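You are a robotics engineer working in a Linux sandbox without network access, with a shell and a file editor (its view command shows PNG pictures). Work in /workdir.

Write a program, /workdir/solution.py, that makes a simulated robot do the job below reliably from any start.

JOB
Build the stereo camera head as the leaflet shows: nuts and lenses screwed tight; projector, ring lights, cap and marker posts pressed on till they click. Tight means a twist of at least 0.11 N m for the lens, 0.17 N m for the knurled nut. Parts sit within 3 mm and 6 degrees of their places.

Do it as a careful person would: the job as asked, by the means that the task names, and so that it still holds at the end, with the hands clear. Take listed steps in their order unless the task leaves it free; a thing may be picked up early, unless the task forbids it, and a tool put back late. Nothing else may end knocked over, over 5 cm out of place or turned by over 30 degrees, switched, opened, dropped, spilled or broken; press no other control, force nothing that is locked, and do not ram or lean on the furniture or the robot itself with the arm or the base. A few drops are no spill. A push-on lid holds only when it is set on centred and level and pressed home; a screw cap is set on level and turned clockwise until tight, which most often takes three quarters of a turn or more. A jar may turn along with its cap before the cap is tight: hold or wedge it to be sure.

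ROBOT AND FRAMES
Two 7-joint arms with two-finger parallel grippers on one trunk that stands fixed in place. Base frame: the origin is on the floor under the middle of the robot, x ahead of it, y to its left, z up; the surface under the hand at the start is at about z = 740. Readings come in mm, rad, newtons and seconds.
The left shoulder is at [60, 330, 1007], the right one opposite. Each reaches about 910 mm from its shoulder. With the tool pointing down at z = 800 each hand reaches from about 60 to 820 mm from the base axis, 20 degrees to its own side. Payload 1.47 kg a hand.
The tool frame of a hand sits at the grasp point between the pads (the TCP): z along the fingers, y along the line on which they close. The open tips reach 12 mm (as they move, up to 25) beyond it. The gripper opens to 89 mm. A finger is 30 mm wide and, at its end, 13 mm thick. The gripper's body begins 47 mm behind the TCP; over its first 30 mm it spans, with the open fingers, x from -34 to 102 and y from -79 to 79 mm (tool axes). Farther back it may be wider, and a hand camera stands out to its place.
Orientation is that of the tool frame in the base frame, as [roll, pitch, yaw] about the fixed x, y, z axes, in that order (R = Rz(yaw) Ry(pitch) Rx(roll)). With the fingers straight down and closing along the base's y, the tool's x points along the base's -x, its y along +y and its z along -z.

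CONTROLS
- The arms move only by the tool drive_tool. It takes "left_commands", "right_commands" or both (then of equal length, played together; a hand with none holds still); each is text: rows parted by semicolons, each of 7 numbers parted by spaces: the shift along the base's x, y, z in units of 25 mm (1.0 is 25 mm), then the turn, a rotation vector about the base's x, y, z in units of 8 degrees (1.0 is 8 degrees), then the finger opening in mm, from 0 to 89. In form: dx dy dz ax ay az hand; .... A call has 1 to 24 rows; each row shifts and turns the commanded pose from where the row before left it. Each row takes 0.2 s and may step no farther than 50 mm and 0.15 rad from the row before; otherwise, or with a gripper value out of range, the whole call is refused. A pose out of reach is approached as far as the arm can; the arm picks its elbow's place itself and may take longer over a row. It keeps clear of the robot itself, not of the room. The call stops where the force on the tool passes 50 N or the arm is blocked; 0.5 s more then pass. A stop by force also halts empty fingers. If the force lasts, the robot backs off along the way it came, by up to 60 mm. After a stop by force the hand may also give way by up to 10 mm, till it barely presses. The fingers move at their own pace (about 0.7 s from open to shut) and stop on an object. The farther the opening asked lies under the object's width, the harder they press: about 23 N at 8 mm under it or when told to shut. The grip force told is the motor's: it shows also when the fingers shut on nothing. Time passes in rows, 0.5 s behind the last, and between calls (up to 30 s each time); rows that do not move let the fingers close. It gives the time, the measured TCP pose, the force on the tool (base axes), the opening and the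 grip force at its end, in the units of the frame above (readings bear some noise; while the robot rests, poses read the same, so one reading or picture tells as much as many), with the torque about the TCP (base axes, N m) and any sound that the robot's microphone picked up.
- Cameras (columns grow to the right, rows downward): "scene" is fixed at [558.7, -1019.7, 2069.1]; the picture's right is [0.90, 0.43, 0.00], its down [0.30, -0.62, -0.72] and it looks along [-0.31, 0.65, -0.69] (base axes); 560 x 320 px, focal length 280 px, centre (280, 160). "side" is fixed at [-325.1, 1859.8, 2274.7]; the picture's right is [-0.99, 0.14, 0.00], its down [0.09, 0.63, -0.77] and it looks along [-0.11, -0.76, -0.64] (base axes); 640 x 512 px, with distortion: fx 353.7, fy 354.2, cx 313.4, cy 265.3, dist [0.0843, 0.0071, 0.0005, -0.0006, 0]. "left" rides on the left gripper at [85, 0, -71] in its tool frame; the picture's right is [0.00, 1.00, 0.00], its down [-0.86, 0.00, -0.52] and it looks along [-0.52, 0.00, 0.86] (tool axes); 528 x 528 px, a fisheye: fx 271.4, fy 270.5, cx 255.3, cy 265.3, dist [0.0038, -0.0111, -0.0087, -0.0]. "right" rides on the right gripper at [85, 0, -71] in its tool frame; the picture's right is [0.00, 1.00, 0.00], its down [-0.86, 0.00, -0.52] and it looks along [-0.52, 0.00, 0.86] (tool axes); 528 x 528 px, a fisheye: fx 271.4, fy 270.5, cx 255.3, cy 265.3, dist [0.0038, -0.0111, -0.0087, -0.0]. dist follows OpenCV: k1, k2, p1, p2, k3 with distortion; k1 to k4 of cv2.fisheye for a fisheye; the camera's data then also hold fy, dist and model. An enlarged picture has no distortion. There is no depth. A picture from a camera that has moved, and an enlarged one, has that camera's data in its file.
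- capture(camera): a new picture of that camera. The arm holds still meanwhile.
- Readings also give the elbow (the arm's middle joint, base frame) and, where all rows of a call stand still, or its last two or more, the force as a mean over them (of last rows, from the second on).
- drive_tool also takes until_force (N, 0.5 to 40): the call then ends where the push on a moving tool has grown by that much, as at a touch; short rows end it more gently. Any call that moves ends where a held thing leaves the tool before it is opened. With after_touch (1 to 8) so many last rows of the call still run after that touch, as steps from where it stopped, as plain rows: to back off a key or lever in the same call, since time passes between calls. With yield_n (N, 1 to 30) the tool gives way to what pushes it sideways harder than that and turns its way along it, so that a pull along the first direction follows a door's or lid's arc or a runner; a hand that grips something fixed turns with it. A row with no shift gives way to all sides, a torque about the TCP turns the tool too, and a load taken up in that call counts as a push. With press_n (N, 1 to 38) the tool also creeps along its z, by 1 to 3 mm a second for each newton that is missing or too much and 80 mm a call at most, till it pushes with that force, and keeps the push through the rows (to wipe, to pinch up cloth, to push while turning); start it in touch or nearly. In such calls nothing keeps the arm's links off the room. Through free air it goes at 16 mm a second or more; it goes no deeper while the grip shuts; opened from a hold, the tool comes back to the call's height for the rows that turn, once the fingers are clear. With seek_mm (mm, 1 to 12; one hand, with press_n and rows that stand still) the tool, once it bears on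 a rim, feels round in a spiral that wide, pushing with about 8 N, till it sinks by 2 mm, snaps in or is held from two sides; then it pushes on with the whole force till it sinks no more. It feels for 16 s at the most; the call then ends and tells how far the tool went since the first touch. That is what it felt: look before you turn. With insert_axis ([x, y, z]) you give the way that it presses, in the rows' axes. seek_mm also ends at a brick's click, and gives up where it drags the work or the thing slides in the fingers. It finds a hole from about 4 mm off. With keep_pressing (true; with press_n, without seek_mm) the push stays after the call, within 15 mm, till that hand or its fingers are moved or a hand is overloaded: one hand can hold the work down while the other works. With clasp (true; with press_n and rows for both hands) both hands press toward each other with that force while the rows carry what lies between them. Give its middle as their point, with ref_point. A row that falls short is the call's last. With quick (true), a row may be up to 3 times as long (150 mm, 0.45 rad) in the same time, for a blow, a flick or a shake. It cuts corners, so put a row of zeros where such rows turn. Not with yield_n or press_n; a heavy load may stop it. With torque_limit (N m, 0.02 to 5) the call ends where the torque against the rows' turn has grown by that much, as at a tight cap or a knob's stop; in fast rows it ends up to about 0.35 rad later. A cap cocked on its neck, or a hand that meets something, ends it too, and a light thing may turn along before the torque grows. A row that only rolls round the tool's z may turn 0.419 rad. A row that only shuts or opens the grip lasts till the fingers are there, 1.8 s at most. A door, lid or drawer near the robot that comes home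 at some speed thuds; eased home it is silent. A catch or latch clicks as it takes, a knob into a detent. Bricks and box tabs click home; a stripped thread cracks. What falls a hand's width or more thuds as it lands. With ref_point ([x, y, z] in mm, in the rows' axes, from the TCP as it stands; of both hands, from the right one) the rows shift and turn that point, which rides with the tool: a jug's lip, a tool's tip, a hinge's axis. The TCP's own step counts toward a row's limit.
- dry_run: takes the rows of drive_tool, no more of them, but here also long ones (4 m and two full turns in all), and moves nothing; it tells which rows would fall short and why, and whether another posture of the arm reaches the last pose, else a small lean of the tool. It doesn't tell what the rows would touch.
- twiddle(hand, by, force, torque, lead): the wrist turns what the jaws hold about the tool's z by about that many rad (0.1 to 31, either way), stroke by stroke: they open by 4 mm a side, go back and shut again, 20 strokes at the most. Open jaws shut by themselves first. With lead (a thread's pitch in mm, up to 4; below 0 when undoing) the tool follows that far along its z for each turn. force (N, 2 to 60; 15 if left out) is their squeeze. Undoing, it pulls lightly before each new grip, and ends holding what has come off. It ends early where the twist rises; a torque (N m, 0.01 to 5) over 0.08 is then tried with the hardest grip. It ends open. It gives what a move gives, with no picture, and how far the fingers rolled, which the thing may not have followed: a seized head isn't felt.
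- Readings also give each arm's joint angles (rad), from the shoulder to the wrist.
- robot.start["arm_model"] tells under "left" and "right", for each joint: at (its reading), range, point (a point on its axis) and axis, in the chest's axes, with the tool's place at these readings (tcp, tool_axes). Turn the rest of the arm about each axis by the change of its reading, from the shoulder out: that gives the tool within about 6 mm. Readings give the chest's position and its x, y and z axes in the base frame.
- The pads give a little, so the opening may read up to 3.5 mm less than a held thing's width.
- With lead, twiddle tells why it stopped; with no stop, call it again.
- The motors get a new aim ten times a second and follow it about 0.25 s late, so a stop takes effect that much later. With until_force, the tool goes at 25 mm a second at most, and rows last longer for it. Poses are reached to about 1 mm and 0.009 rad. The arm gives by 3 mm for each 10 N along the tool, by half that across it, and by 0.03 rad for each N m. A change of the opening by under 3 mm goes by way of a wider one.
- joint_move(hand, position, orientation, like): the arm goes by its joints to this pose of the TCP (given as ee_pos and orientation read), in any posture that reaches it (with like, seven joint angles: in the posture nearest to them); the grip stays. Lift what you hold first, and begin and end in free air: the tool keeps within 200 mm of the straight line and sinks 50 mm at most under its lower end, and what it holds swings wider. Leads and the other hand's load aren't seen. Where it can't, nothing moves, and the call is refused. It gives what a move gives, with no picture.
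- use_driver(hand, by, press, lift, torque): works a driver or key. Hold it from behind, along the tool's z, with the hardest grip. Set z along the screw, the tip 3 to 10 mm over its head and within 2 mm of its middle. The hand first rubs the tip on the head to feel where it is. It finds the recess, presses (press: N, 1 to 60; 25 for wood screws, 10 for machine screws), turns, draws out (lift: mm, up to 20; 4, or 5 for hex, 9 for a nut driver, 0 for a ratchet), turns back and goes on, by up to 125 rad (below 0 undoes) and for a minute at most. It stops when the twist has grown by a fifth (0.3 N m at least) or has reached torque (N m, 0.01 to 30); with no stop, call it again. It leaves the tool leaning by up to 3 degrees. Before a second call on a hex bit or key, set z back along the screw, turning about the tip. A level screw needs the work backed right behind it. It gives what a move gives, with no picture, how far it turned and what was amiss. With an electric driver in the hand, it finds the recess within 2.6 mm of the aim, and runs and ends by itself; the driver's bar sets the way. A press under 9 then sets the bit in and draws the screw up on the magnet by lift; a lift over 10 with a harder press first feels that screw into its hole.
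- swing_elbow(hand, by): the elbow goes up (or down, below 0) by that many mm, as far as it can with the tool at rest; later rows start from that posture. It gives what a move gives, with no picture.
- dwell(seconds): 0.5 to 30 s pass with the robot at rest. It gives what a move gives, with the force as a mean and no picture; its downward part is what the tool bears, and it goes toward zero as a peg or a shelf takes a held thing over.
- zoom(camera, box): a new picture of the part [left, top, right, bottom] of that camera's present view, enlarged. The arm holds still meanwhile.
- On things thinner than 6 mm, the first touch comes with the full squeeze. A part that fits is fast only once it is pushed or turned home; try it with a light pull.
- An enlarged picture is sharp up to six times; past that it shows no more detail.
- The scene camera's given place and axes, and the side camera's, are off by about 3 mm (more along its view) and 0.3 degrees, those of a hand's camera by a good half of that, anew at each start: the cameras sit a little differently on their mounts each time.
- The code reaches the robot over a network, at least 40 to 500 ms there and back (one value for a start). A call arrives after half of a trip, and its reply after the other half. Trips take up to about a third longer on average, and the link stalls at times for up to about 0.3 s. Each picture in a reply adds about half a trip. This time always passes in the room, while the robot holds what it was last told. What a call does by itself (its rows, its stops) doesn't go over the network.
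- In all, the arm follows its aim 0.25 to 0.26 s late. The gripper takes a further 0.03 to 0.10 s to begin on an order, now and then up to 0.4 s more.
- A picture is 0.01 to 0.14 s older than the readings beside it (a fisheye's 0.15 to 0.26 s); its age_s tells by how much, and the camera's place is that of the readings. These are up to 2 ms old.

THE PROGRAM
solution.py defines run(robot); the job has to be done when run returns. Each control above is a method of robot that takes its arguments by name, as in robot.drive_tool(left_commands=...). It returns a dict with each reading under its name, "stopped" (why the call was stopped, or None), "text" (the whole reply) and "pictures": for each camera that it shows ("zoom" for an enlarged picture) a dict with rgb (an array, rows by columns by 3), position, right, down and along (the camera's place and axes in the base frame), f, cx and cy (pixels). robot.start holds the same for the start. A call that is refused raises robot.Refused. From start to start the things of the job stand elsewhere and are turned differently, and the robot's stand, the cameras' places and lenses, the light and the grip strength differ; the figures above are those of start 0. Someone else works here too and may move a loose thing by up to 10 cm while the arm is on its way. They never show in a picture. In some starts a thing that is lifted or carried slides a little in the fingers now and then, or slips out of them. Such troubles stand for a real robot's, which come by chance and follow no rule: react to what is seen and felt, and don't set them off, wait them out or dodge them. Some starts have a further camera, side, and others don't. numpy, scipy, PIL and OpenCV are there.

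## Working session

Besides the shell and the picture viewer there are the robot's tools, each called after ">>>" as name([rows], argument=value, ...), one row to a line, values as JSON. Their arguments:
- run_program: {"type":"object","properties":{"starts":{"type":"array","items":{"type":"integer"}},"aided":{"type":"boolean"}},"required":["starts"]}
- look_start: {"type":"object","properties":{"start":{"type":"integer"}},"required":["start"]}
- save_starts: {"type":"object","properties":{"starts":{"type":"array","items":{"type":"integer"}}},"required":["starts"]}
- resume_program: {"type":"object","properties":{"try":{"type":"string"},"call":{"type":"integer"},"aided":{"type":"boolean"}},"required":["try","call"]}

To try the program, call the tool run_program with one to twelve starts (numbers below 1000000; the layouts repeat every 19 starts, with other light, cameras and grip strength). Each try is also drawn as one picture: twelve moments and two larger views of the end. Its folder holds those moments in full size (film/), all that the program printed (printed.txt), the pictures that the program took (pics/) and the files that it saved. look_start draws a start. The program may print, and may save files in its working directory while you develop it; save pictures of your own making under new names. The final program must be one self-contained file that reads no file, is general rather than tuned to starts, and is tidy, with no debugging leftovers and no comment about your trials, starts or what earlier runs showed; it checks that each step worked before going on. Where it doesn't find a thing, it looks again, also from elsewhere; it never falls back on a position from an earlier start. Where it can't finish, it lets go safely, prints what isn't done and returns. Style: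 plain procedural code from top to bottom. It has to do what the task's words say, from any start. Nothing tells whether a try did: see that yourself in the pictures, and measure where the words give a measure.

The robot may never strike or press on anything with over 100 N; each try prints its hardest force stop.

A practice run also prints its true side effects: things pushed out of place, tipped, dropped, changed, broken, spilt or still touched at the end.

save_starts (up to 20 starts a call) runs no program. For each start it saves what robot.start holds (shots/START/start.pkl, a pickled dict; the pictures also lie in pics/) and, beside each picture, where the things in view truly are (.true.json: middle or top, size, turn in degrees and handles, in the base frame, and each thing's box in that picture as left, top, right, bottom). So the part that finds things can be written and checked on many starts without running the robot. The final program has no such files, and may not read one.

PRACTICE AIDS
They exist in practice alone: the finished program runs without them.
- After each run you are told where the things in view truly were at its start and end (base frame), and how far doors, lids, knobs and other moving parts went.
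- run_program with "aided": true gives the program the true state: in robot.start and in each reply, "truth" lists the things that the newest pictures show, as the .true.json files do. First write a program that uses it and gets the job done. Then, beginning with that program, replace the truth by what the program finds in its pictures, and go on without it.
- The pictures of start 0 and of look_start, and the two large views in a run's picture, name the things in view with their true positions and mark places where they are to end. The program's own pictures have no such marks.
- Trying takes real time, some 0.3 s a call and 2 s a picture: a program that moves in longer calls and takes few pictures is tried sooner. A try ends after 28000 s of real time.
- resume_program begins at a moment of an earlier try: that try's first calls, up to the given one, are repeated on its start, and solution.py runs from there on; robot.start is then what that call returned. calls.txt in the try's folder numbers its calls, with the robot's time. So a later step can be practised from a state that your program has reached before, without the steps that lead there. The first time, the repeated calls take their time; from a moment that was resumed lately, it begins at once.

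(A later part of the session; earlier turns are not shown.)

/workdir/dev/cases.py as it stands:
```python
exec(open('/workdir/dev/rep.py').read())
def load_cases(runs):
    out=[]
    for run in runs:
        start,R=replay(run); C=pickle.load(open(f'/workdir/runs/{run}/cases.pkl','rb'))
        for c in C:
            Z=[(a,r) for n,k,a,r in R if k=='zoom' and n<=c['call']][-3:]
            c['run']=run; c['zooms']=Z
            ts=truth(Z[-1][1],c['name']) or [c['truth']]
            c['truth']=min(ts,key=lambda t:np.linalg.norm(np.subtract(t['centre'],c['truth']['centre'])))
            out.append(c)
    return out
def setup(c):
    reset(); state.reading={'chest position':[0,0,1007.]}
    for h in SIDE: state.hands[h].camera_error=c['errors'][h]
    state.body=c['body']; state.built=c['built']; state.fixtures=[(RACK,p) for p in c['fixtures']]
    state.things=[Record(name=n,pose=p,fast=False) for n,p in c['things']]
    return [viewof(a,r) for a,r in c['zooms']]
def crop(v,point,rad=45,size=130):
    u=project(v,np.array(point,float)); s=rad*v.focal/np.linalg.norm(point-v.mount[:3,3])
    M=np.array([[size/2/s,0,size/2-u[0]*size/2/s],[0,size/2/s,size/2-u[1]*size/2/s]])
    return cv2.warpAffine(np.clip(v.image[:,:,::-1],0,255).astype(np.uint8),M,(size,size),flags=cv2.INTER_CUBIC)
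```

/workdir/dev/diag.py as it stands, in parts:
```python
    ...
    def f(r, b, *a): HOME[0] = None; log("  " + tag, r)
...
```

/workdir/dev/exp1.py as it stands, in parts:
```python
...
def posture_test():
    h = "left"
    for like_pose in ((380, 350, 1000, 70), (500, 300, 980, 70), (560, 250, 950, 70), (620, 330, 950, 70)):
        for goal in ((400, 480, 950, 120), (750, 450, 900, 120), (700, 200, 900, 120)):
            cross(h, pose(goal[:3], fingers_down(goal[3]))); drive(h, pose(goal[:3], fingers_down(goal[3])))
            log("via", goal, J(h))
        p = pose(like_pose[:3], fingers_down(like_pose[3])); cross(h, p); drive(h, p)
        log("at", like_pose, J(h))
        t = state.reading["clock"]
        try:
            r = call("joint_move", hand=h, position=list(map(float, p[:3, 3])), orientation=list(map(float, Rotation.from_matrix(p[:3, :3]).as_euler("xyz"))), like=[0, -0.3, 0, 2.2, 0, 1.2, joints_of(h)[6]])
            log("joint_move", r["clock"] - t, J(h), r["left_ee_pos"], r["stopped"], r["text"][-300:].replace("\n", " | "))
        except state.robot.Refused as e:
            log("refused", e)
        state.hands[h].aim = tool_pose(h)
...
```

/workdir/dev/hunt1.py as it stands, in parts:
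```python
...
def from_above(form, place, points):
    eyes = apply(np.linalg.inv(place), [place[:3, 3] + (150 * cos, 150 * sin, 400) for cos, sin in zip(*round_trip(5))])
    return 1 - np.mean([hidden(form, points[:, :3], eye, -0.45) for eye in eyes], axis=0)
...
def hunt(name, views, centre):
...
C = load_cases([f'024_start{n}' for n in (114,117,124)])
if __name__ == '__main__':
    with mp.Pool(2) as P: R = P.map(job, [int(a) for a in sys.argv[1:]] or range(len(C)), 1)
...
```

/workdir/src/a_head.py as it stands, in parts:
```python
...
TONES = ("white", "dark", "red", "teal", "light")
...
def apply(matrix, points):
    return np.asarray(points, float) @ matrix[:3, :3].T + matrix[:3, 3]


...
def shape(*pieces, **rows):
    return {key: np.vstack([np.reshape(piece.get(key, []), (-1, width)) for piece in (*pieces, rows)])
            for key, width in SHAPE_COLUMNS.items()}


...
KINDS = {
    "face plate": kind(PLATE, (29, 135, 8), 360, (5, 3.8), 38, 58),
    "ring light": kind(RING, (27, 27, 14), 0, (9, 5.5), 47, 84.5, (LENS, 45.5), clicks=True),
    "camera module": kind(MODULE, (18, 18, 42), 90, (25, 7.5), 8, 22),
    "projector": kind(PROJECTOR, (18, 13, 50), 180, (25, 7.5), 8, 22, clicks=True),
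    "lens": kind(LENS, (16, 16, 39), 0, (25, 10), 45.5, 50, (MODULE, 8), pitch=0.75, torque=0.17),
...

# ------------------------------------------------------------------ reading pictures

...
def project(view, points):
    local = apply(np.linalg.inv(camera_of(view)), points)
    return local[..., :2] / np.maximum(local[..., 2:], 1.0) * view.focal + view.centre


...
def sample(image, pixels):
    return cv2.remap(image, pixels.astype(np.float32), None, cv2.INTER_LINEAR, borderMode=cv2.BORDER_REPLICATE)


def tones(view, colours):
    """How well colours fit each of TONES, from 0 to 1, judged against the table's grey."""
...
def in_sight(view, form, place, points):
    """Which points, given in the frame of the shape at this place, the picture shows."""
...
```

View /workdir/v/a.png

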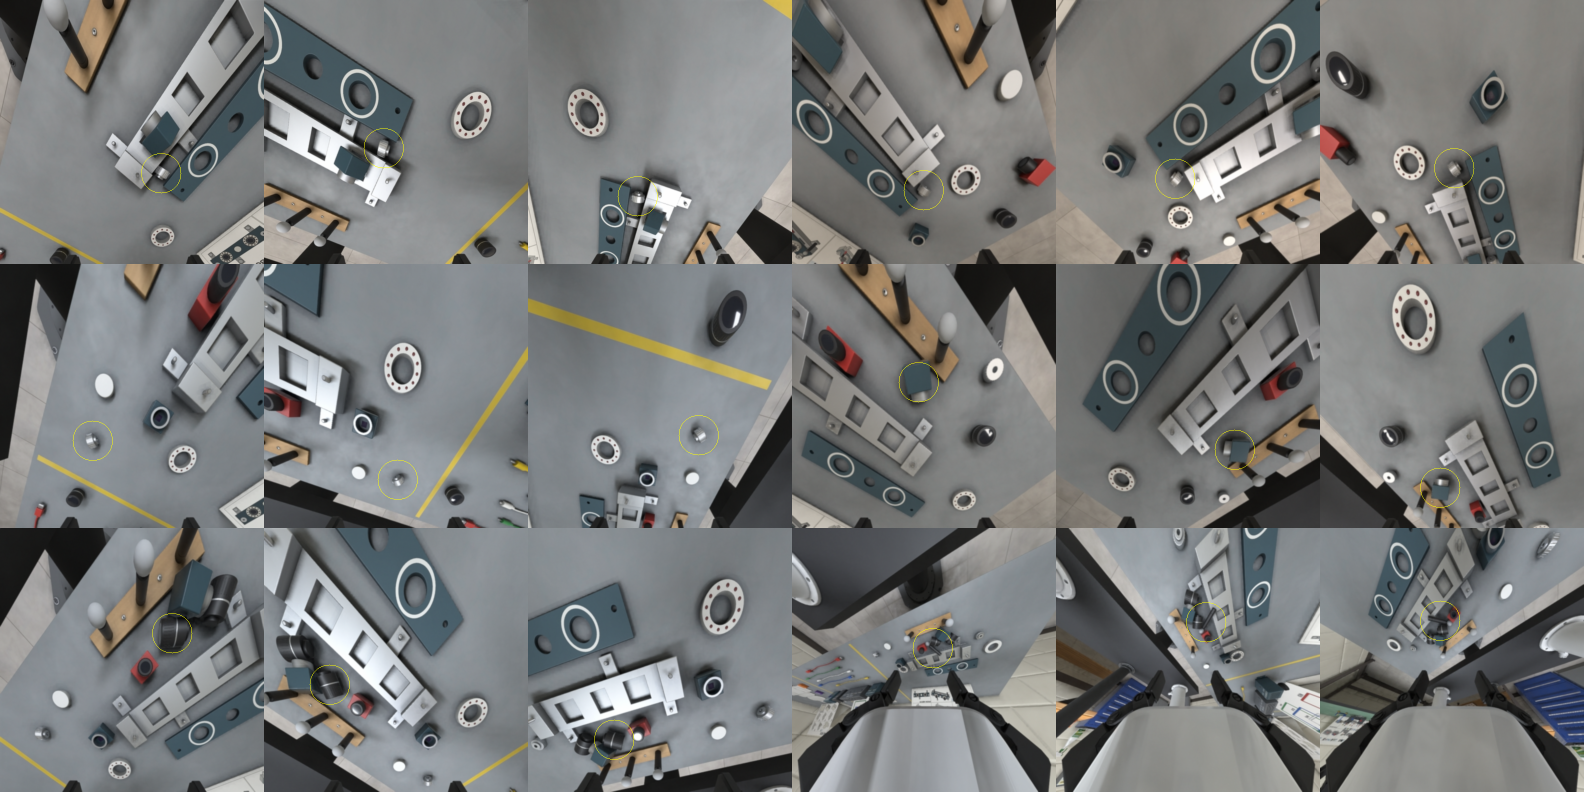

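```bash
cd /workdir; cat > dev/t23.py <<'EOF'
exec(open('/workdir/dev/hunt1.py').read().replace("__name__ == '__main__'","False"))
for i in (1,2,14,23):
    c=C[i]; V=setup(c); spec=KINDS[c['name']]
    res,_,_=hunt(c['name'],V,c['centre']); res.sort(key=lambda r:-r[0]); p=res[0][4]
    for v in V:
        sp=spec.shape['spots']; sp=sp[in_sight(v,spec.shape,p,sp[:,:3])]
        col=sample(v.image,project(v,apply(p,sp[:,:3]))[None])[0]; f=tones(v,col)
        fa=from_above(spec.shape,p,sp)
        print(i,v.grey,{TONES[t]:(int((sp[:,3]==t).sum()),f[t][sp[:,3]==t].mean().round(2),fa[sp[:,3]==t].mean().round(1),(np.median(col[sp[:,3]==t],axis=0)/v.grey).round(2).tolist()) for t in set(sp[:,3].astype(int))})
c=C[32]
for a,r in c['zooms']: print(a, r['left_ee_pos'], r['right_ee_pos'], c['centre'], r['pictures']['zoom']['f'])
EOF
export OMP_NUM_THREADS=1 OPENBLAS_NUM_THREADS=1; python3 dev/t23.py | sed 's/np.float[0-9]*//g'
```

```text
1 [135.44 137.57 138.36] {'dark': (4, (0.16), (0.6), [0.8899999856948853, 0.8899999856948853, 0.9100000262260437]), 'teal': (11, (0.91), (0.9), [0.38999998569488525, 0.46000000834465027, 0.49000000953674316]), 'light': (4, (1.0), (0.6), [0.8899999856948853, 0.8899999856948853, 0.8999999761581421])}
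1 [137.32 139.68 140.56] {'teal': (15, (0.78), (0.8), [0.41999998688697815, 0.5199999809265137, 0.550000011920929]), 'light': (1, (1.0), (0.6), [1.4199999570846558, 1.409999966621399, 1.4199999570846558])}
1 [140.09 142.58 143.54] {'teal': (13, (0.83), (0.8), [0.4399999976158142, 0.47999998927116394, 0.5099999904632568]), 'light': (2, (0.95), (0.6), [1.090000033378601, 1.0800000429153442, 1.0800000429153442])}
2 [151.47 149.16 144.58] {'dark': (4, (1.0), (1.0), [0.2800000011920929, 0.28999999165534973, 0.3700000047683716]), 'teal': (12, (0.54), (0.6), [0.47999998927116394, 0.5299999713897705, 0.5600000023841858]), 'light': (4, (1.0), (1.0), [1.149999976158142, 1.1299999952316284, 1.1100000143051147])}
2 [133.03 130.89 126.36] {'dark': (4, (1.0), (1.0), [0.2800000011920929, 0.23999999463558197, 0.3499999940395355]), 'teal': (12, (0.46), (0.6), [0.47999998927116394, 0.5299999713897705, 0.5400000214576721]), 'light': (4, (1.0), (1.0), [1.5700000524520874, 1.5800000429153442, 1.600000023841858])}
2 [151.64 149.05 143.38] {'dark': (4, (1.0), (1.0), [0.27000001072883606, 0.25999999046325684, 0.3400000035762787]), 'teal': (10, (0.61), (0.8), [0.4699999988079071, 0.550000011920929, 0.5899999737739563]), 'light': (4, (1.0), (1.0), [1.2000000476837158, 1.190000057220459, 1.2100000381469727])}
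14 [136.7  133.85 129.06] {'dark': (4, (0.0), (0.4), [1.1399999856948853, 1.1299999952316284, 1.1699999570846558]), 'teal': (11, (0.64), (0.7), [0.5199999809265137, 0.6299999952316284, 0.6700000166893005]), 'light': (4, (0.73), (0.5), [0.7200000286102295, 0.7099999785423279, 0.7099999785423279])}
14 [133.34 130.55 124.82] {'teal': (12, (0.67), (0.7), [0.5099999904632568, 0.6100000143051147, 0.6499999761581421]), 'light': (2, (1.0), (0.6), [0.8799999952316284, 0.8600000143051147, 0.8600000143051147])}
14 [144.8  142.24 136.74] {'teal': (14, (0.47), (0.6), [0.49000000953674316, 0.5400000214576721, 0.5600000023841858]), 'light': (2, (1.0), (0.6), [0.8999999761581421, 0.8700000047683716, 0.8600000143051147])}
23 [135.53 141.18 146.04] {'dark': (4, (1.0), (1.0), [0.27000001072883606, 0.3199999928474426, 0.3700000047683716]), 'teal': (12, (0.65), (0.7), [0.47999998927116394, 0.550000011920929, 0.5799999833106995]), 'light': (4, (1.0), (1.0), [1.100000023841858, 1.0800000429153442, 1.0700000524520874])}
23 [147.38 153.74 158.87] {'dark': (4, (1.0), (1.0), [0.28999999165534973, 0.2800000011920929, 0.36000001430511475]), 'teal': (12, (0.46), (0.7), [0.5, 0.5699999928474426, 0.5899999737739563]), 'light': (4, (1.0), (1.0), [1.440000057220459, 1.4299999475479126, 1.4299999475479126])}
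23 [134.63 140.44 145.07] {'dark': (4, (1.0), (1.0), [0.33000001311302185, 0.3199999928474426, 0.4099999964237213]), 'teal': (10, (0.67), (0.7), [0.5299999713897705, 0.5899999737739563, 0.6299999952316284]), 'light': (4, (1.0), (1.0), [1.5399999618530273, 1.5299999713897705, 1.5399999618530273])}
{'camera': 'right', 'box': [113, 0, 422, 308]} [380.6, 350.6, 999.7] [361.9, -28.3, 935.7] [329.52 -15.5  740.  ] 123.1
{'camera': 'right', 'box': [113, 0, 419, 306]} [380.5, 350.6, 999.6] [309.4, -46.8, 938.7] [329.52 -15.5  740.  ] 123.1
{'camera': 'right', 'box': [111, 4, 414, 307]} [380.5, 350.6, 999.6] [301.5, 9.9, 940.3] [329.52 -15.5  740.  ] 123.1
```

```bash
cd /workdir; ls; ls dev; cat build.sh; cat src/a_head.py
```

```text
__pycache__
build.sh
dev
pics
runs
shots
solution.py
src
start0
v
L.sh
a_v1.py
a_v2.py
an1.py
b_v1.py
b_v2.py
base.py
cases.py
collect.py
det.pkl
diag.py
exp1.py
fit_body.py
fit_parts.py
geo.py
hunt.pkl
hunt1.py
items.pkl
last.py
layouts.pkl
mfit.py
off.py
rep.py
sh.py
t1.py
t10.py
t11.py
t12.py
t13.py
t14.py
t15.py
t16.py
t17.py
t18.py
t19.py
t2.py
t20.py
t21.py
t22.py
t23.py
t3.py
t4.py
t5.py
t6.py
t7.py
t8.py
t9.py
tile.py
#!/bin/sh
cd /workdir
if [ "$1" = final ]; then cat src/a_head.py src/b_head.py > solution.py; else cat src/a_head.py src/b_head.py dev/diag.py > solution.py; fi
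python3 -c "import ast;ast.parse(open('/workdir/solution.py').read())" && wc -l solution.py
"""Builds the stereo camera head with a two-armed robot.

The hand cameras find the parts by matching edge models of them. Every part is then
looked at closely, gripped, measured in the fingers, set on its place by touch, and
checked. Lengths are in mm, forces in N, angles in degrees unless said otherwise.
"""
from functools import lru_cache
from itertools import product
from types import SimpleNamespace as Record

import cv2
import numpy as np
from scipy.spatial.transform import Rotation

SIDE = {"left": 1, "right": -1}
UP = np.array([0.0, 0.0, 1.0])
WORK_AREA = (210, 860, -560, 560)
MAP_CORNER, MAP_CELL, MAP_SIZE = (60, -760), 2.0, (470, 760)
# Room for the hand, from ample to tight: gap to other things, gap to the gripped part, cost.
MARGINS = ((8, 8, 0), (4, 6, 6), (2, 3.5, 20))
TONES = ("white", "dark", "red", "teal", "light")

# What is known of the robot and of the table.
state = Record(robot=None, reading={}, clicked=False, table=740.0, hands={}, worker="left",
               body=None, built=[], things=[], fixtures=[], doubt=0.0)


class Trouble(Exception):
    """A step did not work out."""


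# ------------------------------------------------------------------ poses

def turn(axis, degrees):
    return Rotation.from_euler(axis, degrees, degrees=True).as_matrix()


def pose(position, rotation=np.eye(3)):
    matrix = np.eye(4)
    matrix[:3, :3], matrix[:3, 3] = rotation, position
    return matrix


def apply(matrix, points):
    return np.asarray(points, float) @ matrix[:3, :3].T + matrix[:3, 3]


def shifted(matrix, shift):
    return pose(matrix[:3, 3] + shift, matrix[:3, :3])


def raised(matrix, height):
    return shifted(matrix, UP * height)


def heading(matrix):
    return np.degrees(np.arctan2(matrix[1, 0], matrix[0, 0]))


def tilt(matrix):
    return np.degrees(np.arccos(np.clip(matrix[2, 2], -1, 1)))


def turn_between(first, second):
    """The rotation vector, in rad, that leads from one pose's attitude to the other's."""
    return Rotation.from_matrix(second[:3, :3] @ first[:3, :3].T).as_rotvec()


def apart(first, second):
    """The distance between two poses, seen from above."""
    return np.linalg.norm(first[:2, 3] - second[:2, 3])


def fingers_down(yaw, lean=0.0):
    """A tool attitude. At yaw 0 the camera is on the robot's side; a positive lean raises it."""
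    return turn("z", yaw) @ turn("y", lean) @ np.diag([-1.0, 1.0, -1.0])


# ------------------------------------------------------------------ shapes
# A shape holds edges (point, direction), solids that hide what is behind them
# (boxes, upright rods, balls), and spots of known colour.

SHAPE_COLUMNS = {"edges": 6, "boxes": 6, "rods": 5, "balls": 4, "spots": 4}


def shape(*pieces, **rows):
    return {key: np.vstack([np.reshape(piece.get(key, []), (-1, width)) for piece in (*pieces, rows)])
            for key, width in SHAPE_COLUMNS.items()}


def moved(piece, x, y, z):
    shift = {"edges": [x, y, z, 0, 0, 0], "boxes": [x, y, z] * 2, "rods": [x, y, 0, z, z],
             "balls": [x, y, z, 0], "spots": [x, y, z, 0]}
    return {key: piece[key] + shift[key] for key in SHAPE_COLUMNS}


def line(start, end):
    start, span = np.array(start, float), np.subtract(end, start)
    length = np.linalg.norm(span)
    count = int(np.sqrt(length) * 1.6) + 1
    steps = (np.arange(count)[:, None] + 0.75) / (count + 0.5)
    return shape(edges=np.c_[start + steps * span, np.tile(span / length, (count, 1))])


def frame(x0, x1, y0, y1, z):
    corners = [(x0, y0, z), (x1, y0, z), (x1, y1, z), (x0, y1, z)]
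    return shape(*(line(corners[i - 1], corners[i]) for i in range(4)))


def round_trip(count):
    angles = (np.arange(count) + 0.5) * 2 * np.pi / count
    return np.cos(angles), np.sin(angles)


def circle(radius, z):
    cos, sin = round_trip(int(np.sqrt(radius) * 9))
    return shape(edges=np.c_[radius * cos, radius * sin, z + 0 * cos, -sin, cos, 0 * cos])


def block(x0, x1, y0, y1, z0, z1):
    return shape(frame(x0, x1, y0, y1, z1), boxes=[x0, y0, z0, x1, y1, z1])


def cube(half_x, half_y, height, tone):
    """A block with all its edges, which are slightly rounded, and with colour on its sides and bottom."""
    x, y, z = half_x - 0.25, half_y - 0.25, height / 2
    uprights = [line((i * x, j * y, 0), (i * x, j * y, height)) for i in (-1, 1) for j in (-1, 1)]
    faces = [(i * x, j * y, z + k * z) for i, j, k in product((-1, -0.6, 0.6, 1), repeat=3)
             if k < 1 and np.isclose(abs(i * j * k), 0.36)]
    return shape(block(-x, x, -y, y, 0.25, height - 0.25), frame(-x, x, -y, y, 0.25), *uprights, dabs(tone, *faces))


def rod(radius, z0, z1, bevel=0.0):
    return shape(circle(radius, z0), circle(radius - bevel, z1), rods=[0, 0, radius, z0, z1])


def paint(tone, radius, z, count=8):
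    cos, sin = round_trip(count)
    return shape(spots=np.c_[radius * cos, radius * sin, z + 0 * cos, TONES.index(tone) + 0 * cos])


def dabs(tone, *points):
    return shape(spots=[(*point, TONES.index(tone)) for point in points])


EYES = [(0, -64), (0, 64)]
STUDS = [(8, -120.3), (8, 120.3)]
PEGS = [(50, -30), (-50, -110), (-50, 100)]

STUD = shape(rod(3, 0.3, 14.8), circle(1.8, 16))
PEG = shape(circle(2.2, 10.5), frame(-11, 11, -10.5, 10.5, 0), rods=[0, 0, 3, 0, 9])
BODY = shape(
    shape(*(line((x, -106, 22), (x, 106, 22)) for x in (-29, 29)), boxes=[-29, -106, 0, 29, 106, 22]),
    block(-29, 29, -134.9, -105.6, 0, 38), block(-29, 29, 105.6, 134.9, 0, 38),
    frame(-18.8, 18.8, -13.8, 13.8, 22),
    *(frame(-18.8, 18.8, y - 18.8, y + 18.8, 22) for _, y in EYES),
    *(moved(STUD, x, y, 38) for x, y in STUDS),
    *(block(*sorted((np.sign(x) * 29, np.sign(x) * 60.8)), y - 10.6, y + 10.6, 0, 8) for x, y in PEGS),
    *(moved(shape(circle(2.2, 10.5), rods=[0, 0, 3, 0, 9]), x, y, 8) for x, y in PEGS),
    dabs("light", *((x, y, 38) for x in (-20, 20) for y in (-120, 120))))
PLATE = shape(
    block(-29, 29, -135, 135, 0, 8), circle(11.9, 8),
    *(moved(shape(circle(15.3, 8), circle(22.9, 8), circle(26.6, 8), paint("teal", 19, 8, 4),
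                  paint("light", 24.8, 8, 4)), x, y, 0) for x, y in EYES),
    *(moved(circle(3.65, 8), x, y, 0) for x, y in STUDS),
    dabs("teal", *((x, y, 8) for x in (-20, 20) for y in (-120, -25, 25, 120))),
    dabs("teal", *((-x, y, 8) for x, y in STUDS)))
MODULE = shape(cube(18, 18, 30, "teal"), rod(14.55, 30, 42.1), circle(11.5, 42.1), paint("light", 13, 42, 4),
               paint("teal", 21, 30, 4), paint("dark", 4, 42, 4))
PROJECTOR = shape(cube(18, 12.8, 30, "red"), rod(11, 30, 50.3, 1.2), circle(7, 50.3), paint("dark", 6, 50, 4),
                  paint("dark", 11, 42), dabs("red", *((x, y, 30) for x in (-15, 15) for y in (-9, 0, 9))))
NUT = shape(rod(12.4, 4.2, 17, 0.15), circle(3.5, 17), rod(7.5, 0, 4), circle(3.2, 0),
            paint("light", 8, 17), paint("light", 10, 4.2))
LENS = shape(rod(16.05, 5.2, 38.8, 0.3), circle(16.05, 20), circle(11.85, 39.3), rod(11, 0, 5),
             paint("dark", 14, 39), paint("dark", 6, 39, 4), paint("dark", 6, 0, 4), paint("dark", 13.5, 5.2),
             paint("dark", 16, 10), paint("dark", 16, 33))
RING = shape(rod(27, 0.2, 14), circle(17.1, 14), circle(17.1, 0.2),
             *(paint("white", radius, z) for radius in (18.7, 25.5) for z in (0.2, 14)))
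CAP = shape(rod(14.5, 0.4, 12.6, 0.1), circle(11.2, 0.4), paint("white", 11, 12.6), paint("white", 1.5, 12.6, 4),
            paint("white", 12.8, 0.4))
POST = shape(rod(6.95, -0.2, 58), paint("light", 4, 80.5, 4), paint("light", 9.5, 71.8),
             *(paint("dark", 7, z) for z in (7, 25, 45)), balls=[0, 0, 71.8, 9.5])
RACK = shape(boxes=[-18, -26, -8, 18, 26, 0], rods=[0, 0, 3, 0, 10])


def kind(form, size, symmetry, hold=None, seat=0.0, rim=0.0, base=None, pitch=0.0, torque=0.0, clicks=False):
    """size: half widths and height; symmetry: the turn after which it looks the same, 0 if round;
    hold: the height at which it is gripped and how far the fingertips reach past that;
    seat and rim: the height of its foot over the table when it is home and when it first
    meets its base; base: what it goes onto, and at which height that stands."""
    return Record(shape=form, size=size, symmetry=symmetry, hold=hold, seat=seat, rim=rim, base=base,
                  pitch=pitch, torque=torque, clicks=clicks)


KINDS = {
    "face plate": kind(PLATE, (29, 135, 8), 360, (5, 3.8), 38, 58),
    "ring light": kind(RING, (27, 27, 14), 0, (9, 5.5), 47, 84.5, (LENS, 45.5), clicks=True),
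    "camera module": kind(MODULE, (18, 18, 42), 90, (25, 7.5), 8, 22),
    "projector": kind(PROJECTOR, (18, 13, 50), 180, (25, 7.5), 8, 22, clicks=True),
    "lens": kind(LENS, (16, 16, 39), 0, (25, 10), 45.5, 50, (MODULE, 8), pitch=0.75, torque=0.17),
    "marker post": kind(POST, (9.5, 9.5, 81), 0, (71.8, 13), 8, 18.5, (PEG, 8), clicks=True),
    "cap": kind(CAP, (14.5, 14.5, 12.6), 0, (8, 5.5), 48.5, 58, (PROJECTOR, 8), clicks=True),
    "nut": kind(NUT, (12.4, 12.4, 17), 0, (11, 6.3), 46, 54, (STUD, 38), pitch=1.0, torque=0.25),
}

# The leaflet's steps: each part with its place on the body.
STEPS = [("projector", (0, 0)), *(("camera module", eye) for eye in EYES), ("face plate", (0, 0)),
         *(("nut", stud) for stud in STUDS), *(("lens", eye) for eye in EYES), ("cap", (0, 0)),
         *(("ring light", eye) for eye in EYES), *(("marker post", peg) for peg in PEGS)]


def tip_reach(gap):
    """How far the fingertips stand beyond the TCP at this opening."""
    return np.sqrt(56.3 ** 2 - ((gap - 17) / 2) ** 2) - 31.1


def hand_boxes(gap):
    """The fingers, their links, the housing, its side levers, its plug, the camera and the wrist."""
    inner, tip = gap / 2, tip_reach(gap)
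    return np.array([[-15, inner, tip - 44, 15, inner + 13, tip], [-15, -inner - 13, tip - 44, 15, -inner, tip],
                     [-16, inner, -50, 16, inner + 33, tip - 42], [-16, -inner - 33, -50, 16, -inner, tip - 42],
                     [-31, -52, -180, 31, 52, -46], [-11, -87, -95, 11, 87, -46],
                     [-58, -20, -135, -30, 20, -84], [35, -22, -135, 111, 22, -65], [-45, -45, -290, 45, 45, -140]])


def outline(form, eye):
    """A shape's edges together with the rims of its rods and balls as seen from the eye."""
    parts = [form["edges"]]
    for x, y, radius, z0, z1 in form["rods"]:
        away = eye[:2] - (x, y)
        spread = np.arccos(min(radius / (np.linalg.norm(away) + 1e-9), 1))
        for angle in np.arctan2(away[1], away[0]) + np.array([-spread, spread]):
            at = (x + radius * np.cos(angle), y + radius * np.sin(angle))
            parts.append(line((*at, z0), (*at, z1))["edges"])
    for *centre, radius in form["balls"]:
        view = eye - centre
        distance = np.linalg.norm(view)
        axes = np.linalg.svd(view[None])[2][[1, 2, 0]]
        rim = circle(radius * np.sqrt(1 - (radius / distance) ** 2), 0)["edges"]
        parts.append(np.c_[rim[:, :3] @ axes + centre + view * (radius / distance) ** 2, rim[:, 3:] @ axes])
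    return np.vstack(parts)


def hidden(form, points, eye, margin):
    """Which points the shape's solids, grown by the margin, hide from the eye."""
    ray = eye - points
    ray[np.abs(ray) < 1e-6] = 1e-6
    result = np.zeros(len(points), bool)
    for box in form["boxes"]:
        low, high = (box[:3] - margin - points) / ray, (box[3:] + margin - points) / ray
        enter, leave = np.minimum(low, high).max(1), np.maximum(low, high).min(1)
        result |= (enter < leave) & (leave > 0) & (enter < 1)
    for x, y, radius, z0, z1 in form["rods"]:
        offset = points[:, :2] - (x, y)
        a, b = (ray[:, :2] ** 2).sum(1), (offset * ray[:, :2]).sum(1)
        root = np.sqrt(np.maximum(b * b - a * ((offset ** 2).sum(1) - (radius + margin) ** 2), 0))
        low, high = (z0 - margin - points[:, 2]) / ray[:, 2], (z1 + margin - points[:, 2]) / ray[:, 2]
        enter = np.maximum((-b - root) / a, np.minimum(low, high))
        leave = np.minimum((-b + root) / a, np.maximum(low, high))
        result |= (enter < leave) & (leave > 0) & (enter < 1)
    for *centre, radius in form["balls"]:
        along = np.clip(((centre - points) * ray).sum(1) / (ray ** 2).sum(1), 0, 1)
        result |= np.linalg.norm(points + along[:, None] * ray - centre, axis=1) < radius + margin
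    return result


# ------------------------------------------------------------------ reading pictures

def camera_pose(picture):
    left, _, right = np.linalg.svd(np.array([picture["right"], picture["down"], picture["along"]], float).T)
    return pose(picture["position"], left @ right)


def make_view(hand, picture, blockers):
    """A pinhole picture with its camera; blockers are (shape, pose) pairs that stand in the way."""
    image = cv2.GaussianBlur(picture["rgb"].astype(np.float32), (0, 0), 0.8)
    pixels = image[::6, ::6].reshape(-1, 3) + 1
    level = pixels.mean(1)
    usual = np.percentile(level, 65)
    plain = (np.ptp(pixels, axis=1) < 0.16 * level) & (level > 0.6 * usual) & (level < 1.4 * usual)
    return Record(hand=hand, image=image, blockers=blockers, mount=camera_pose(picture),
                  grey=np.median(pixels[plain] if plain.sum() > 100 else pixels, axis=0),
                  focal=picture["f"], centre=np.array([picture["cx"], picture["cy"]]))


def screened(view, *blockers):
    return Record(**{**vars(view), "blockers": [*view.blockers, *blockers]})


def camera_of(view):
    return view.mount @ state.hands[view.hand].camera_error


def project(view, points):
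    local = apply(np.linalg.inv(camera_of(view)), points)
    return local[..., :2] / np.maximum(local[..., 2:], 1.0) * view.focal + view.centre


def in_picture(view, pixels):
    return ((pixels > 3) & (pixels < np.array(view.image.shape[1::-1]) - 4)).all(-1)


def sample(image, pixels):
    return cv2.remap(image, pixels.astype(np.float32), None, cv2.INTER_LINEAR, borderMode=cv2.BORDER_REPLICATE)


def tones(view, colours):
    """How well colours fit each of TONES, from 0 to 1, judged against the table's grey."""
    red, green, blue = np.moveaxis(colours / view.grey + 0.02, -1, 0)
    level = (red + green + blue) / 3
    warm, cool = (red - green) / (red + green), (blue - red) / (blue + red)
    neutral = (0.14 - np.abs(cool)) / 0.06
    return np.clip([np.minimum((level - 1.0) / 0.2, neutral), (0.8 - level) / 0.2, (warm - 0.1) / 0.15,
                    np.minimum((cool - 0.04) / 0.06, (1.1 - level) / 0.2),
                    np.minimum((level - 0.6) / 0.2, neutral)], 0, 1)


def in_sight(view, form, place, points):
    """Which points, given in the frame of the shape at this place, the picture shows."""
    eye, world = camera_of(view)[:3, 3], apply(place, points)
    seen = in_picture(view, project(view, world)) & ~hidden(form, points, apply(np.linalg.inv(place), eye), -0.45)
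    for blocker, blocker_place in view.blockers:
        back = np.linalg.inv(blocker_place)
        seen &= ~hidden(blocker, apply(back, world), apply(back, eye), 1.0)
    return seen


def edge_misfits(view, form, place, reach):
    """Looks for the shape's edges up to reach mm from where they should be. Gives the edge
    points, the direction in which each is measured, its misfit in mm and its clarity."""
    eye = camera_of(view)[:3, 3]
    edges = outline(form, apply(np.linalg.inv(place), eye))
    edges = edges[in_sight(view, form, place, edges[:, :3])]
    points, along = apply(place, edges[:, :3]), edges[:, 3:] @ place[:3, :3].T
    if len(points) < 6:
        return np.zeros((0, 3)), np.zeros((0, 3)), np.zeros(0), np.zeros(0)
    across = np.cross(along, points - eye)
    across /= np.linalg.norm(across, axis=1, keepdims=True) + 1e-9
    pixels = project(view, points)
    tangent = project(view, points + 0.01 * along) - pixels
    tangent /= np.linalg.norm(tangent, axis=1, keepdims=True) + 1e-12
    normal = tangent[:, ::-1] * (1, -1)
    scale = ((project(view, points + 0.01 * across) - pixels) * normal).sum(1) / 0.01
    span = np.maximum(reach * np.abs(scale), 1.5)[:, None]
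    steps = np.arange(-span.max() - 1.5, span.max() + 1.5, 0.5)
    track = pixels[:, None] + steps[:, None] * normal[:, None]
    profile = np.mean([sample(view.image, track + k * tangent[:, None]) for k in (-2, -1, 0, 1, 2)], axis=0)
    slope = np.sqrt(((profile[:, 2:] - profile[:, :-2]) ** 2).mean(2)) * 130 / view.grey.mean()
    before, peak, after, steps = slope[:, :-2], slope[:, 1:-1], slope[:, 2:], steps[2:-2]
    merit = np.sqrt(np.minimum(peak, 25)) * np.exp(-(steps / span) ** 2)
    merit *= (peak >= before) & (peak > after) & (np.abs(steps) <= span)
    best = np.arange(len(points)), merit.argmax(1)
    bend = np.minimum(before[best] - 2 * peak[best] + after[best], -1e-6)
    offset = steps[best[1]] + 0.25 * np.clip((before[best] - after[best]) / bend, -2, 2)
    clarity = np.clip((peak[best] - 1.5) / 4, 0, 1) * (merit[best] > 0)
    return points, across, offset / scale, clarity


def twist_rows(points, across, place):
    """How a small shift (mm) and turn (rad) of a frame, in its own axes, moves edges across."""
    return np.c_[across @ place[:3, :3], np.cross(points - place[:3, 3], across) @ place[:3, :3]]


def twisted(place, twist):
    return place @ pose(twist[:3], Rotation.from_rotvec(twist[3:]).as_matrix())


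def twist_to(place, other):
    step = np.linalg.inv(place) @ other
    return np.r_[step[:3, 3], Rotation.from_matrix(step[:3, :3]).as_rotvec()]


def solve_robustly(rows, misfits, clarity, reach, drift, leeway):
    """The step that best removes the misfits while the total drift stays within its leeway."""
    step, stiffness = np.zeros(len(drift)), (0.5 / leeway) ** 2
    for _ in range(8):
        weights = clarity / (1 + ((misfits - rows @ step) / (0.25 * reach + 0.05)) ** 2)
        step = np.linalg.solve(rows.T @ (rows * weights[:, None]) + np.diag(stiffness),
                               rows.T @ (weights * misfits) - stiffness * drift)
    return step


def leeway_of(x, y, z, roll, pitch, yaw):
    return np.maximum(np.r_[x, y, z, np.radians([roll, pitch, yaw])], 1e-5)


def narrowing(reach):
    return [reach * 0.62 ** k for k in range(12) if reach * 0.62 ** k > 0.7] + [0.7]


def fit(form, start, views, leeway, reach, axes=np.eye(3), pivot=(0, 0, 0)):
    """Moves the shape till its edges lie on those in the pictures. The leeway tells how freely
    it may shift along the axes, and turn about them at the pivot."""
    handle = first = pose(apply(start, pivot), axes)
    to_shape = np.linalg.inv(handle) @ start
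    for width in narrowing(reach):
        found = [edge_misfits(view, form, handle @ to_shape, width) for view in views]
        points, across, misfits, clarity = (np.concatenate(column) for column in zip(*found))
        rows = twist_rows(points, across, handle)
        handle = twisted(handle, solve_robustly(rows, misfits, clarity, width, twist_to(first, handle), leeway))
    return handle @ to_shape


def best_fit(form, starts, view, leeway, reach, enough=0.7, **options):
    """Fits from one start after another till the likeness is enough. Gives the best pose and its likeness."""
    best = None, -1.0
    for start in starts:
        place = fit(form, start, [view], leeway, reach, **options)
        best = max(best, (place, likeness(form, place, [view])), key=lambda pair: pair[1])
        if best[1] > enough:
            break
    return best


def nudged(place, step):
    """A pose, and the poses a step aside from it."""
    return [shifted(place, (x, y, 0)) for x, y in product((0, -step, step), repeat=2)]


def fit_cameras(views, start):
    """Finds the body's pose together with the way each hand camera really sits on its mount.
    The arm's reading for each picture may be a little off as well."""
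    sources, columns = [*SIDE, *range(len(views))], []
    for number, view in enumerate(views):
        seen, score = best_fit(BODY, nudged(start, 5), view, leeway_of(10, 10, 10, 1, 1, 2), 6.0)
        points, across, misfits, clarity = edge_misfits(view, BODY, seen, 0.7)
        body_rows, own = twist_rows(points, across, start), -twist_rows(points, across, camera_of(view))
        rows = np.hstack([body_rows, *(own * (source in (view.hand, number)) for source in sources)])
        weights = (score > 0.6) * clarity / (1 + (misfits / 0.25) ** 2)
        columns.append((rows, misfits + body_rows @ twist_to(start, seen), weights))
    leeway = np.r_[leeway_of(10, 10, 0.1, 0.03, 0.03, 5), np.tile(leeway_of(1.7, 1.7, 2.5, 0.17, 0.17, 0.17), 2),
                   np.tile(leeway_of(0.4, 0.4, 0.4, 0.12, 0.12, 0.12), len(views))]
    twists = solve_robustly(*map(np.concatenate, zip(*columns)), np.inf, 0 * leeway, leeway).reshape(-1, 6)
    for arm, twist in zip(state.hands.values(), twists[1:]):
        arm.camera_error = twisted(arm.camera_error, twist)
    return twisted(start, twists[0])


def likeness(form, place, views):
    """The share of the shape's edges that the pictures show just where they should be."""
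    found, looked_for = 0.0, 10.0
    for view in views:
        _, _, misfits, clarity = edge_misfits(view, form, place, 0.7)
        pixel = np.linalg.norm(place[:3, 3] - view.mount[:3, 3]) / view.focal
        found += (clarity / (1 + (misfits / max(0.4, 0.9 * pixel)) ** 4)).sum()
        looked_for += len(misfits)
    return found / looked_for


def colour_match(form, place, views):
    """The share of right spots for that colour of the shape which fits the pictures worst."""
    marks = {}
    for view in views:
        spots = form["spots"][in_sight(view, form, place, form["spots"][:, :3])]
        if len(spots):
            fits = tones(view, sample(view.image, project(view, apply(place, spots[:, :3]))[None])[0])
            for tone, row in zip(spots[:, 3].astype(int), fits.T):
                marks.setdefault(tone, []).append(row[tone])
    return min((np.mean(row) for row in marks.values()), default=0.0)


def plan_maps(views, area, cell, z):
    """Edge directions and tones on a level plane, averaged over the pictures that show it."""
    x, y = np.meshgrid(np.arange(area[0], area[1], cell), np.arange(area[2], area[3], cell), indexing="ij")
    grid = np.dstack([x, y, z + 0 * x])
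    total, count = np.zeros((2 + len(TONES), *x.shape), np.float32), np.zeros(x.shape, np.float32)
    for view in views:
        rows, columns = np.nonzero(in_picture(view, project(view, grid[::8, ::8])))
        if len(rows) == 0:
            continue
        window = tuple(slice(max(8 * line.min() - 8, 0), 8 * line.max() + 8) for line in (rows, columns))
        pixels = project(view, grid[window])
        inside = in_picture(view, pixels)
        blur = 0.4 * cell * view.focal / (camera_of(view)[2, 3] - z)
        top = sample(cv2.GaussianBlur(view.image, (0, 0), blur), pixels)
        gx, gy = (cv2.Sobel(top / view.grey, cv2.CV_32F, j, i, scale=1 / 8) for i, j in ((1, 0), (0, 1)))
        xx, yy, xy = (np.einsum("ijk,ijk->ij", a, b) / 3 for a, b in ((gx, gx), (gy, gy), (gx, gy)))
        layers = np.concatenate([np.array([xx - yy, 2 * xy]) / (xx + yy + 0.025 ** 2), tones(view, top)])
        total[(slice(None), *window)] += inside * layers
        count[window] += inside
    return total / np.maximum(count, 1)


def marks_from_above(form, place):
    """The level edges and the spots of a shape that show from all round above it."""
    back = np.linalg.inv(place)
    edges = outline(form, apply(back, (0.1, 0.1, 400)))
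    edges = edges[np.abs(edges[:, 3:] @ place[2, :3]) < 0.5]
    eyes = apply(back, [(150 * cos, 150 * sin, 400) for cos, sin in zip(*round_trip(5))])
    edges, spots = (rows[np.mean([hidden(form, rows[:, :3], eye, -0.45) for eye in eyes], axis=0) < limit]
                    for rows, limit in ((edges, 0.3), (form["spots"], 0.5)))
    return edges[::len(edges) // 120 + 1], spots


def candidates(spec, search, rest, count):
    """The likeliest poses of a thing in the area of a search, each with a rough score;
    rest is the pose in which it would lie at the origin."""
    area = search.area
    cell, border = (2.5, 60) if spec.size[1] > 100 else (1.25, 36)
    edges, spots = marks_from_above(spec.shape, rest)
    upright = tilt(rest) < 1
    best = best_yaw = None

    def layers_at(point):
        key = cell, 2 * round(point[2] / 2)
        if key not in search.maps:
            wide = np.add(area, np.array([-1, 1, -1, 1]) * border * cell)
            search.maps[key] = plan_maps(search.views, wide, cell, state.table + key[1]).astype(np.float32)
        i, j = np.rint(point[:2] / cell).astype(int) + border
        return search.maps[key][:, i:i - 2 * border, j:j - 2 * border]

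    for yaw in np.arange(0, max(spec.symmetry, 1) if upright else 360, 2.5 if cell > 2 else 7.5):
        place = pose((0, 0, 0), turn("z", yaw)) @ rest
        score = 0
        for point, along in zip(apply(place, edges[:, :3]), edges[:, 3:] @ place[:3, :3].T):
            layers, (u, v) = layers_at(point), along[:2].astype(np.float32)
            score = score + (v * v - u * u) * layers[0] - 2 * u * v * layers[1]
        score = np.maximum(score / len(edges), 0)
        for tone in set(spots[:, 3].astype(int)):
            chosen = apply(place, spots[spots[:, 3] == tone, :3])
            score *= 0.15 + 0.85 * sum(layers_at(point)[2 + tone] for point in chosen) / len(chosen)
        if best is None:
            best, best_yaw = score, np.zeros(score.shape)
        best_yaw[score > best] = yaw
        best = np.maximum(best, score)
    result, near = [], int(spec.size[0] / cell)
    for _ in range(count):
        i, j = np.unravel_index(best.argmax(), best.shape)
        if best[i, j] < 0.12:
            break
        found = pose((area[0] + i * cell, area[2] + j * cell, state.table), turn("z", best_yaw[i, j]))
        result.append((found @ rest, best[i, j]))
        best[max(i - near, 0):i + near, max(j - near, 0):j + near] = 0
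    return result
```

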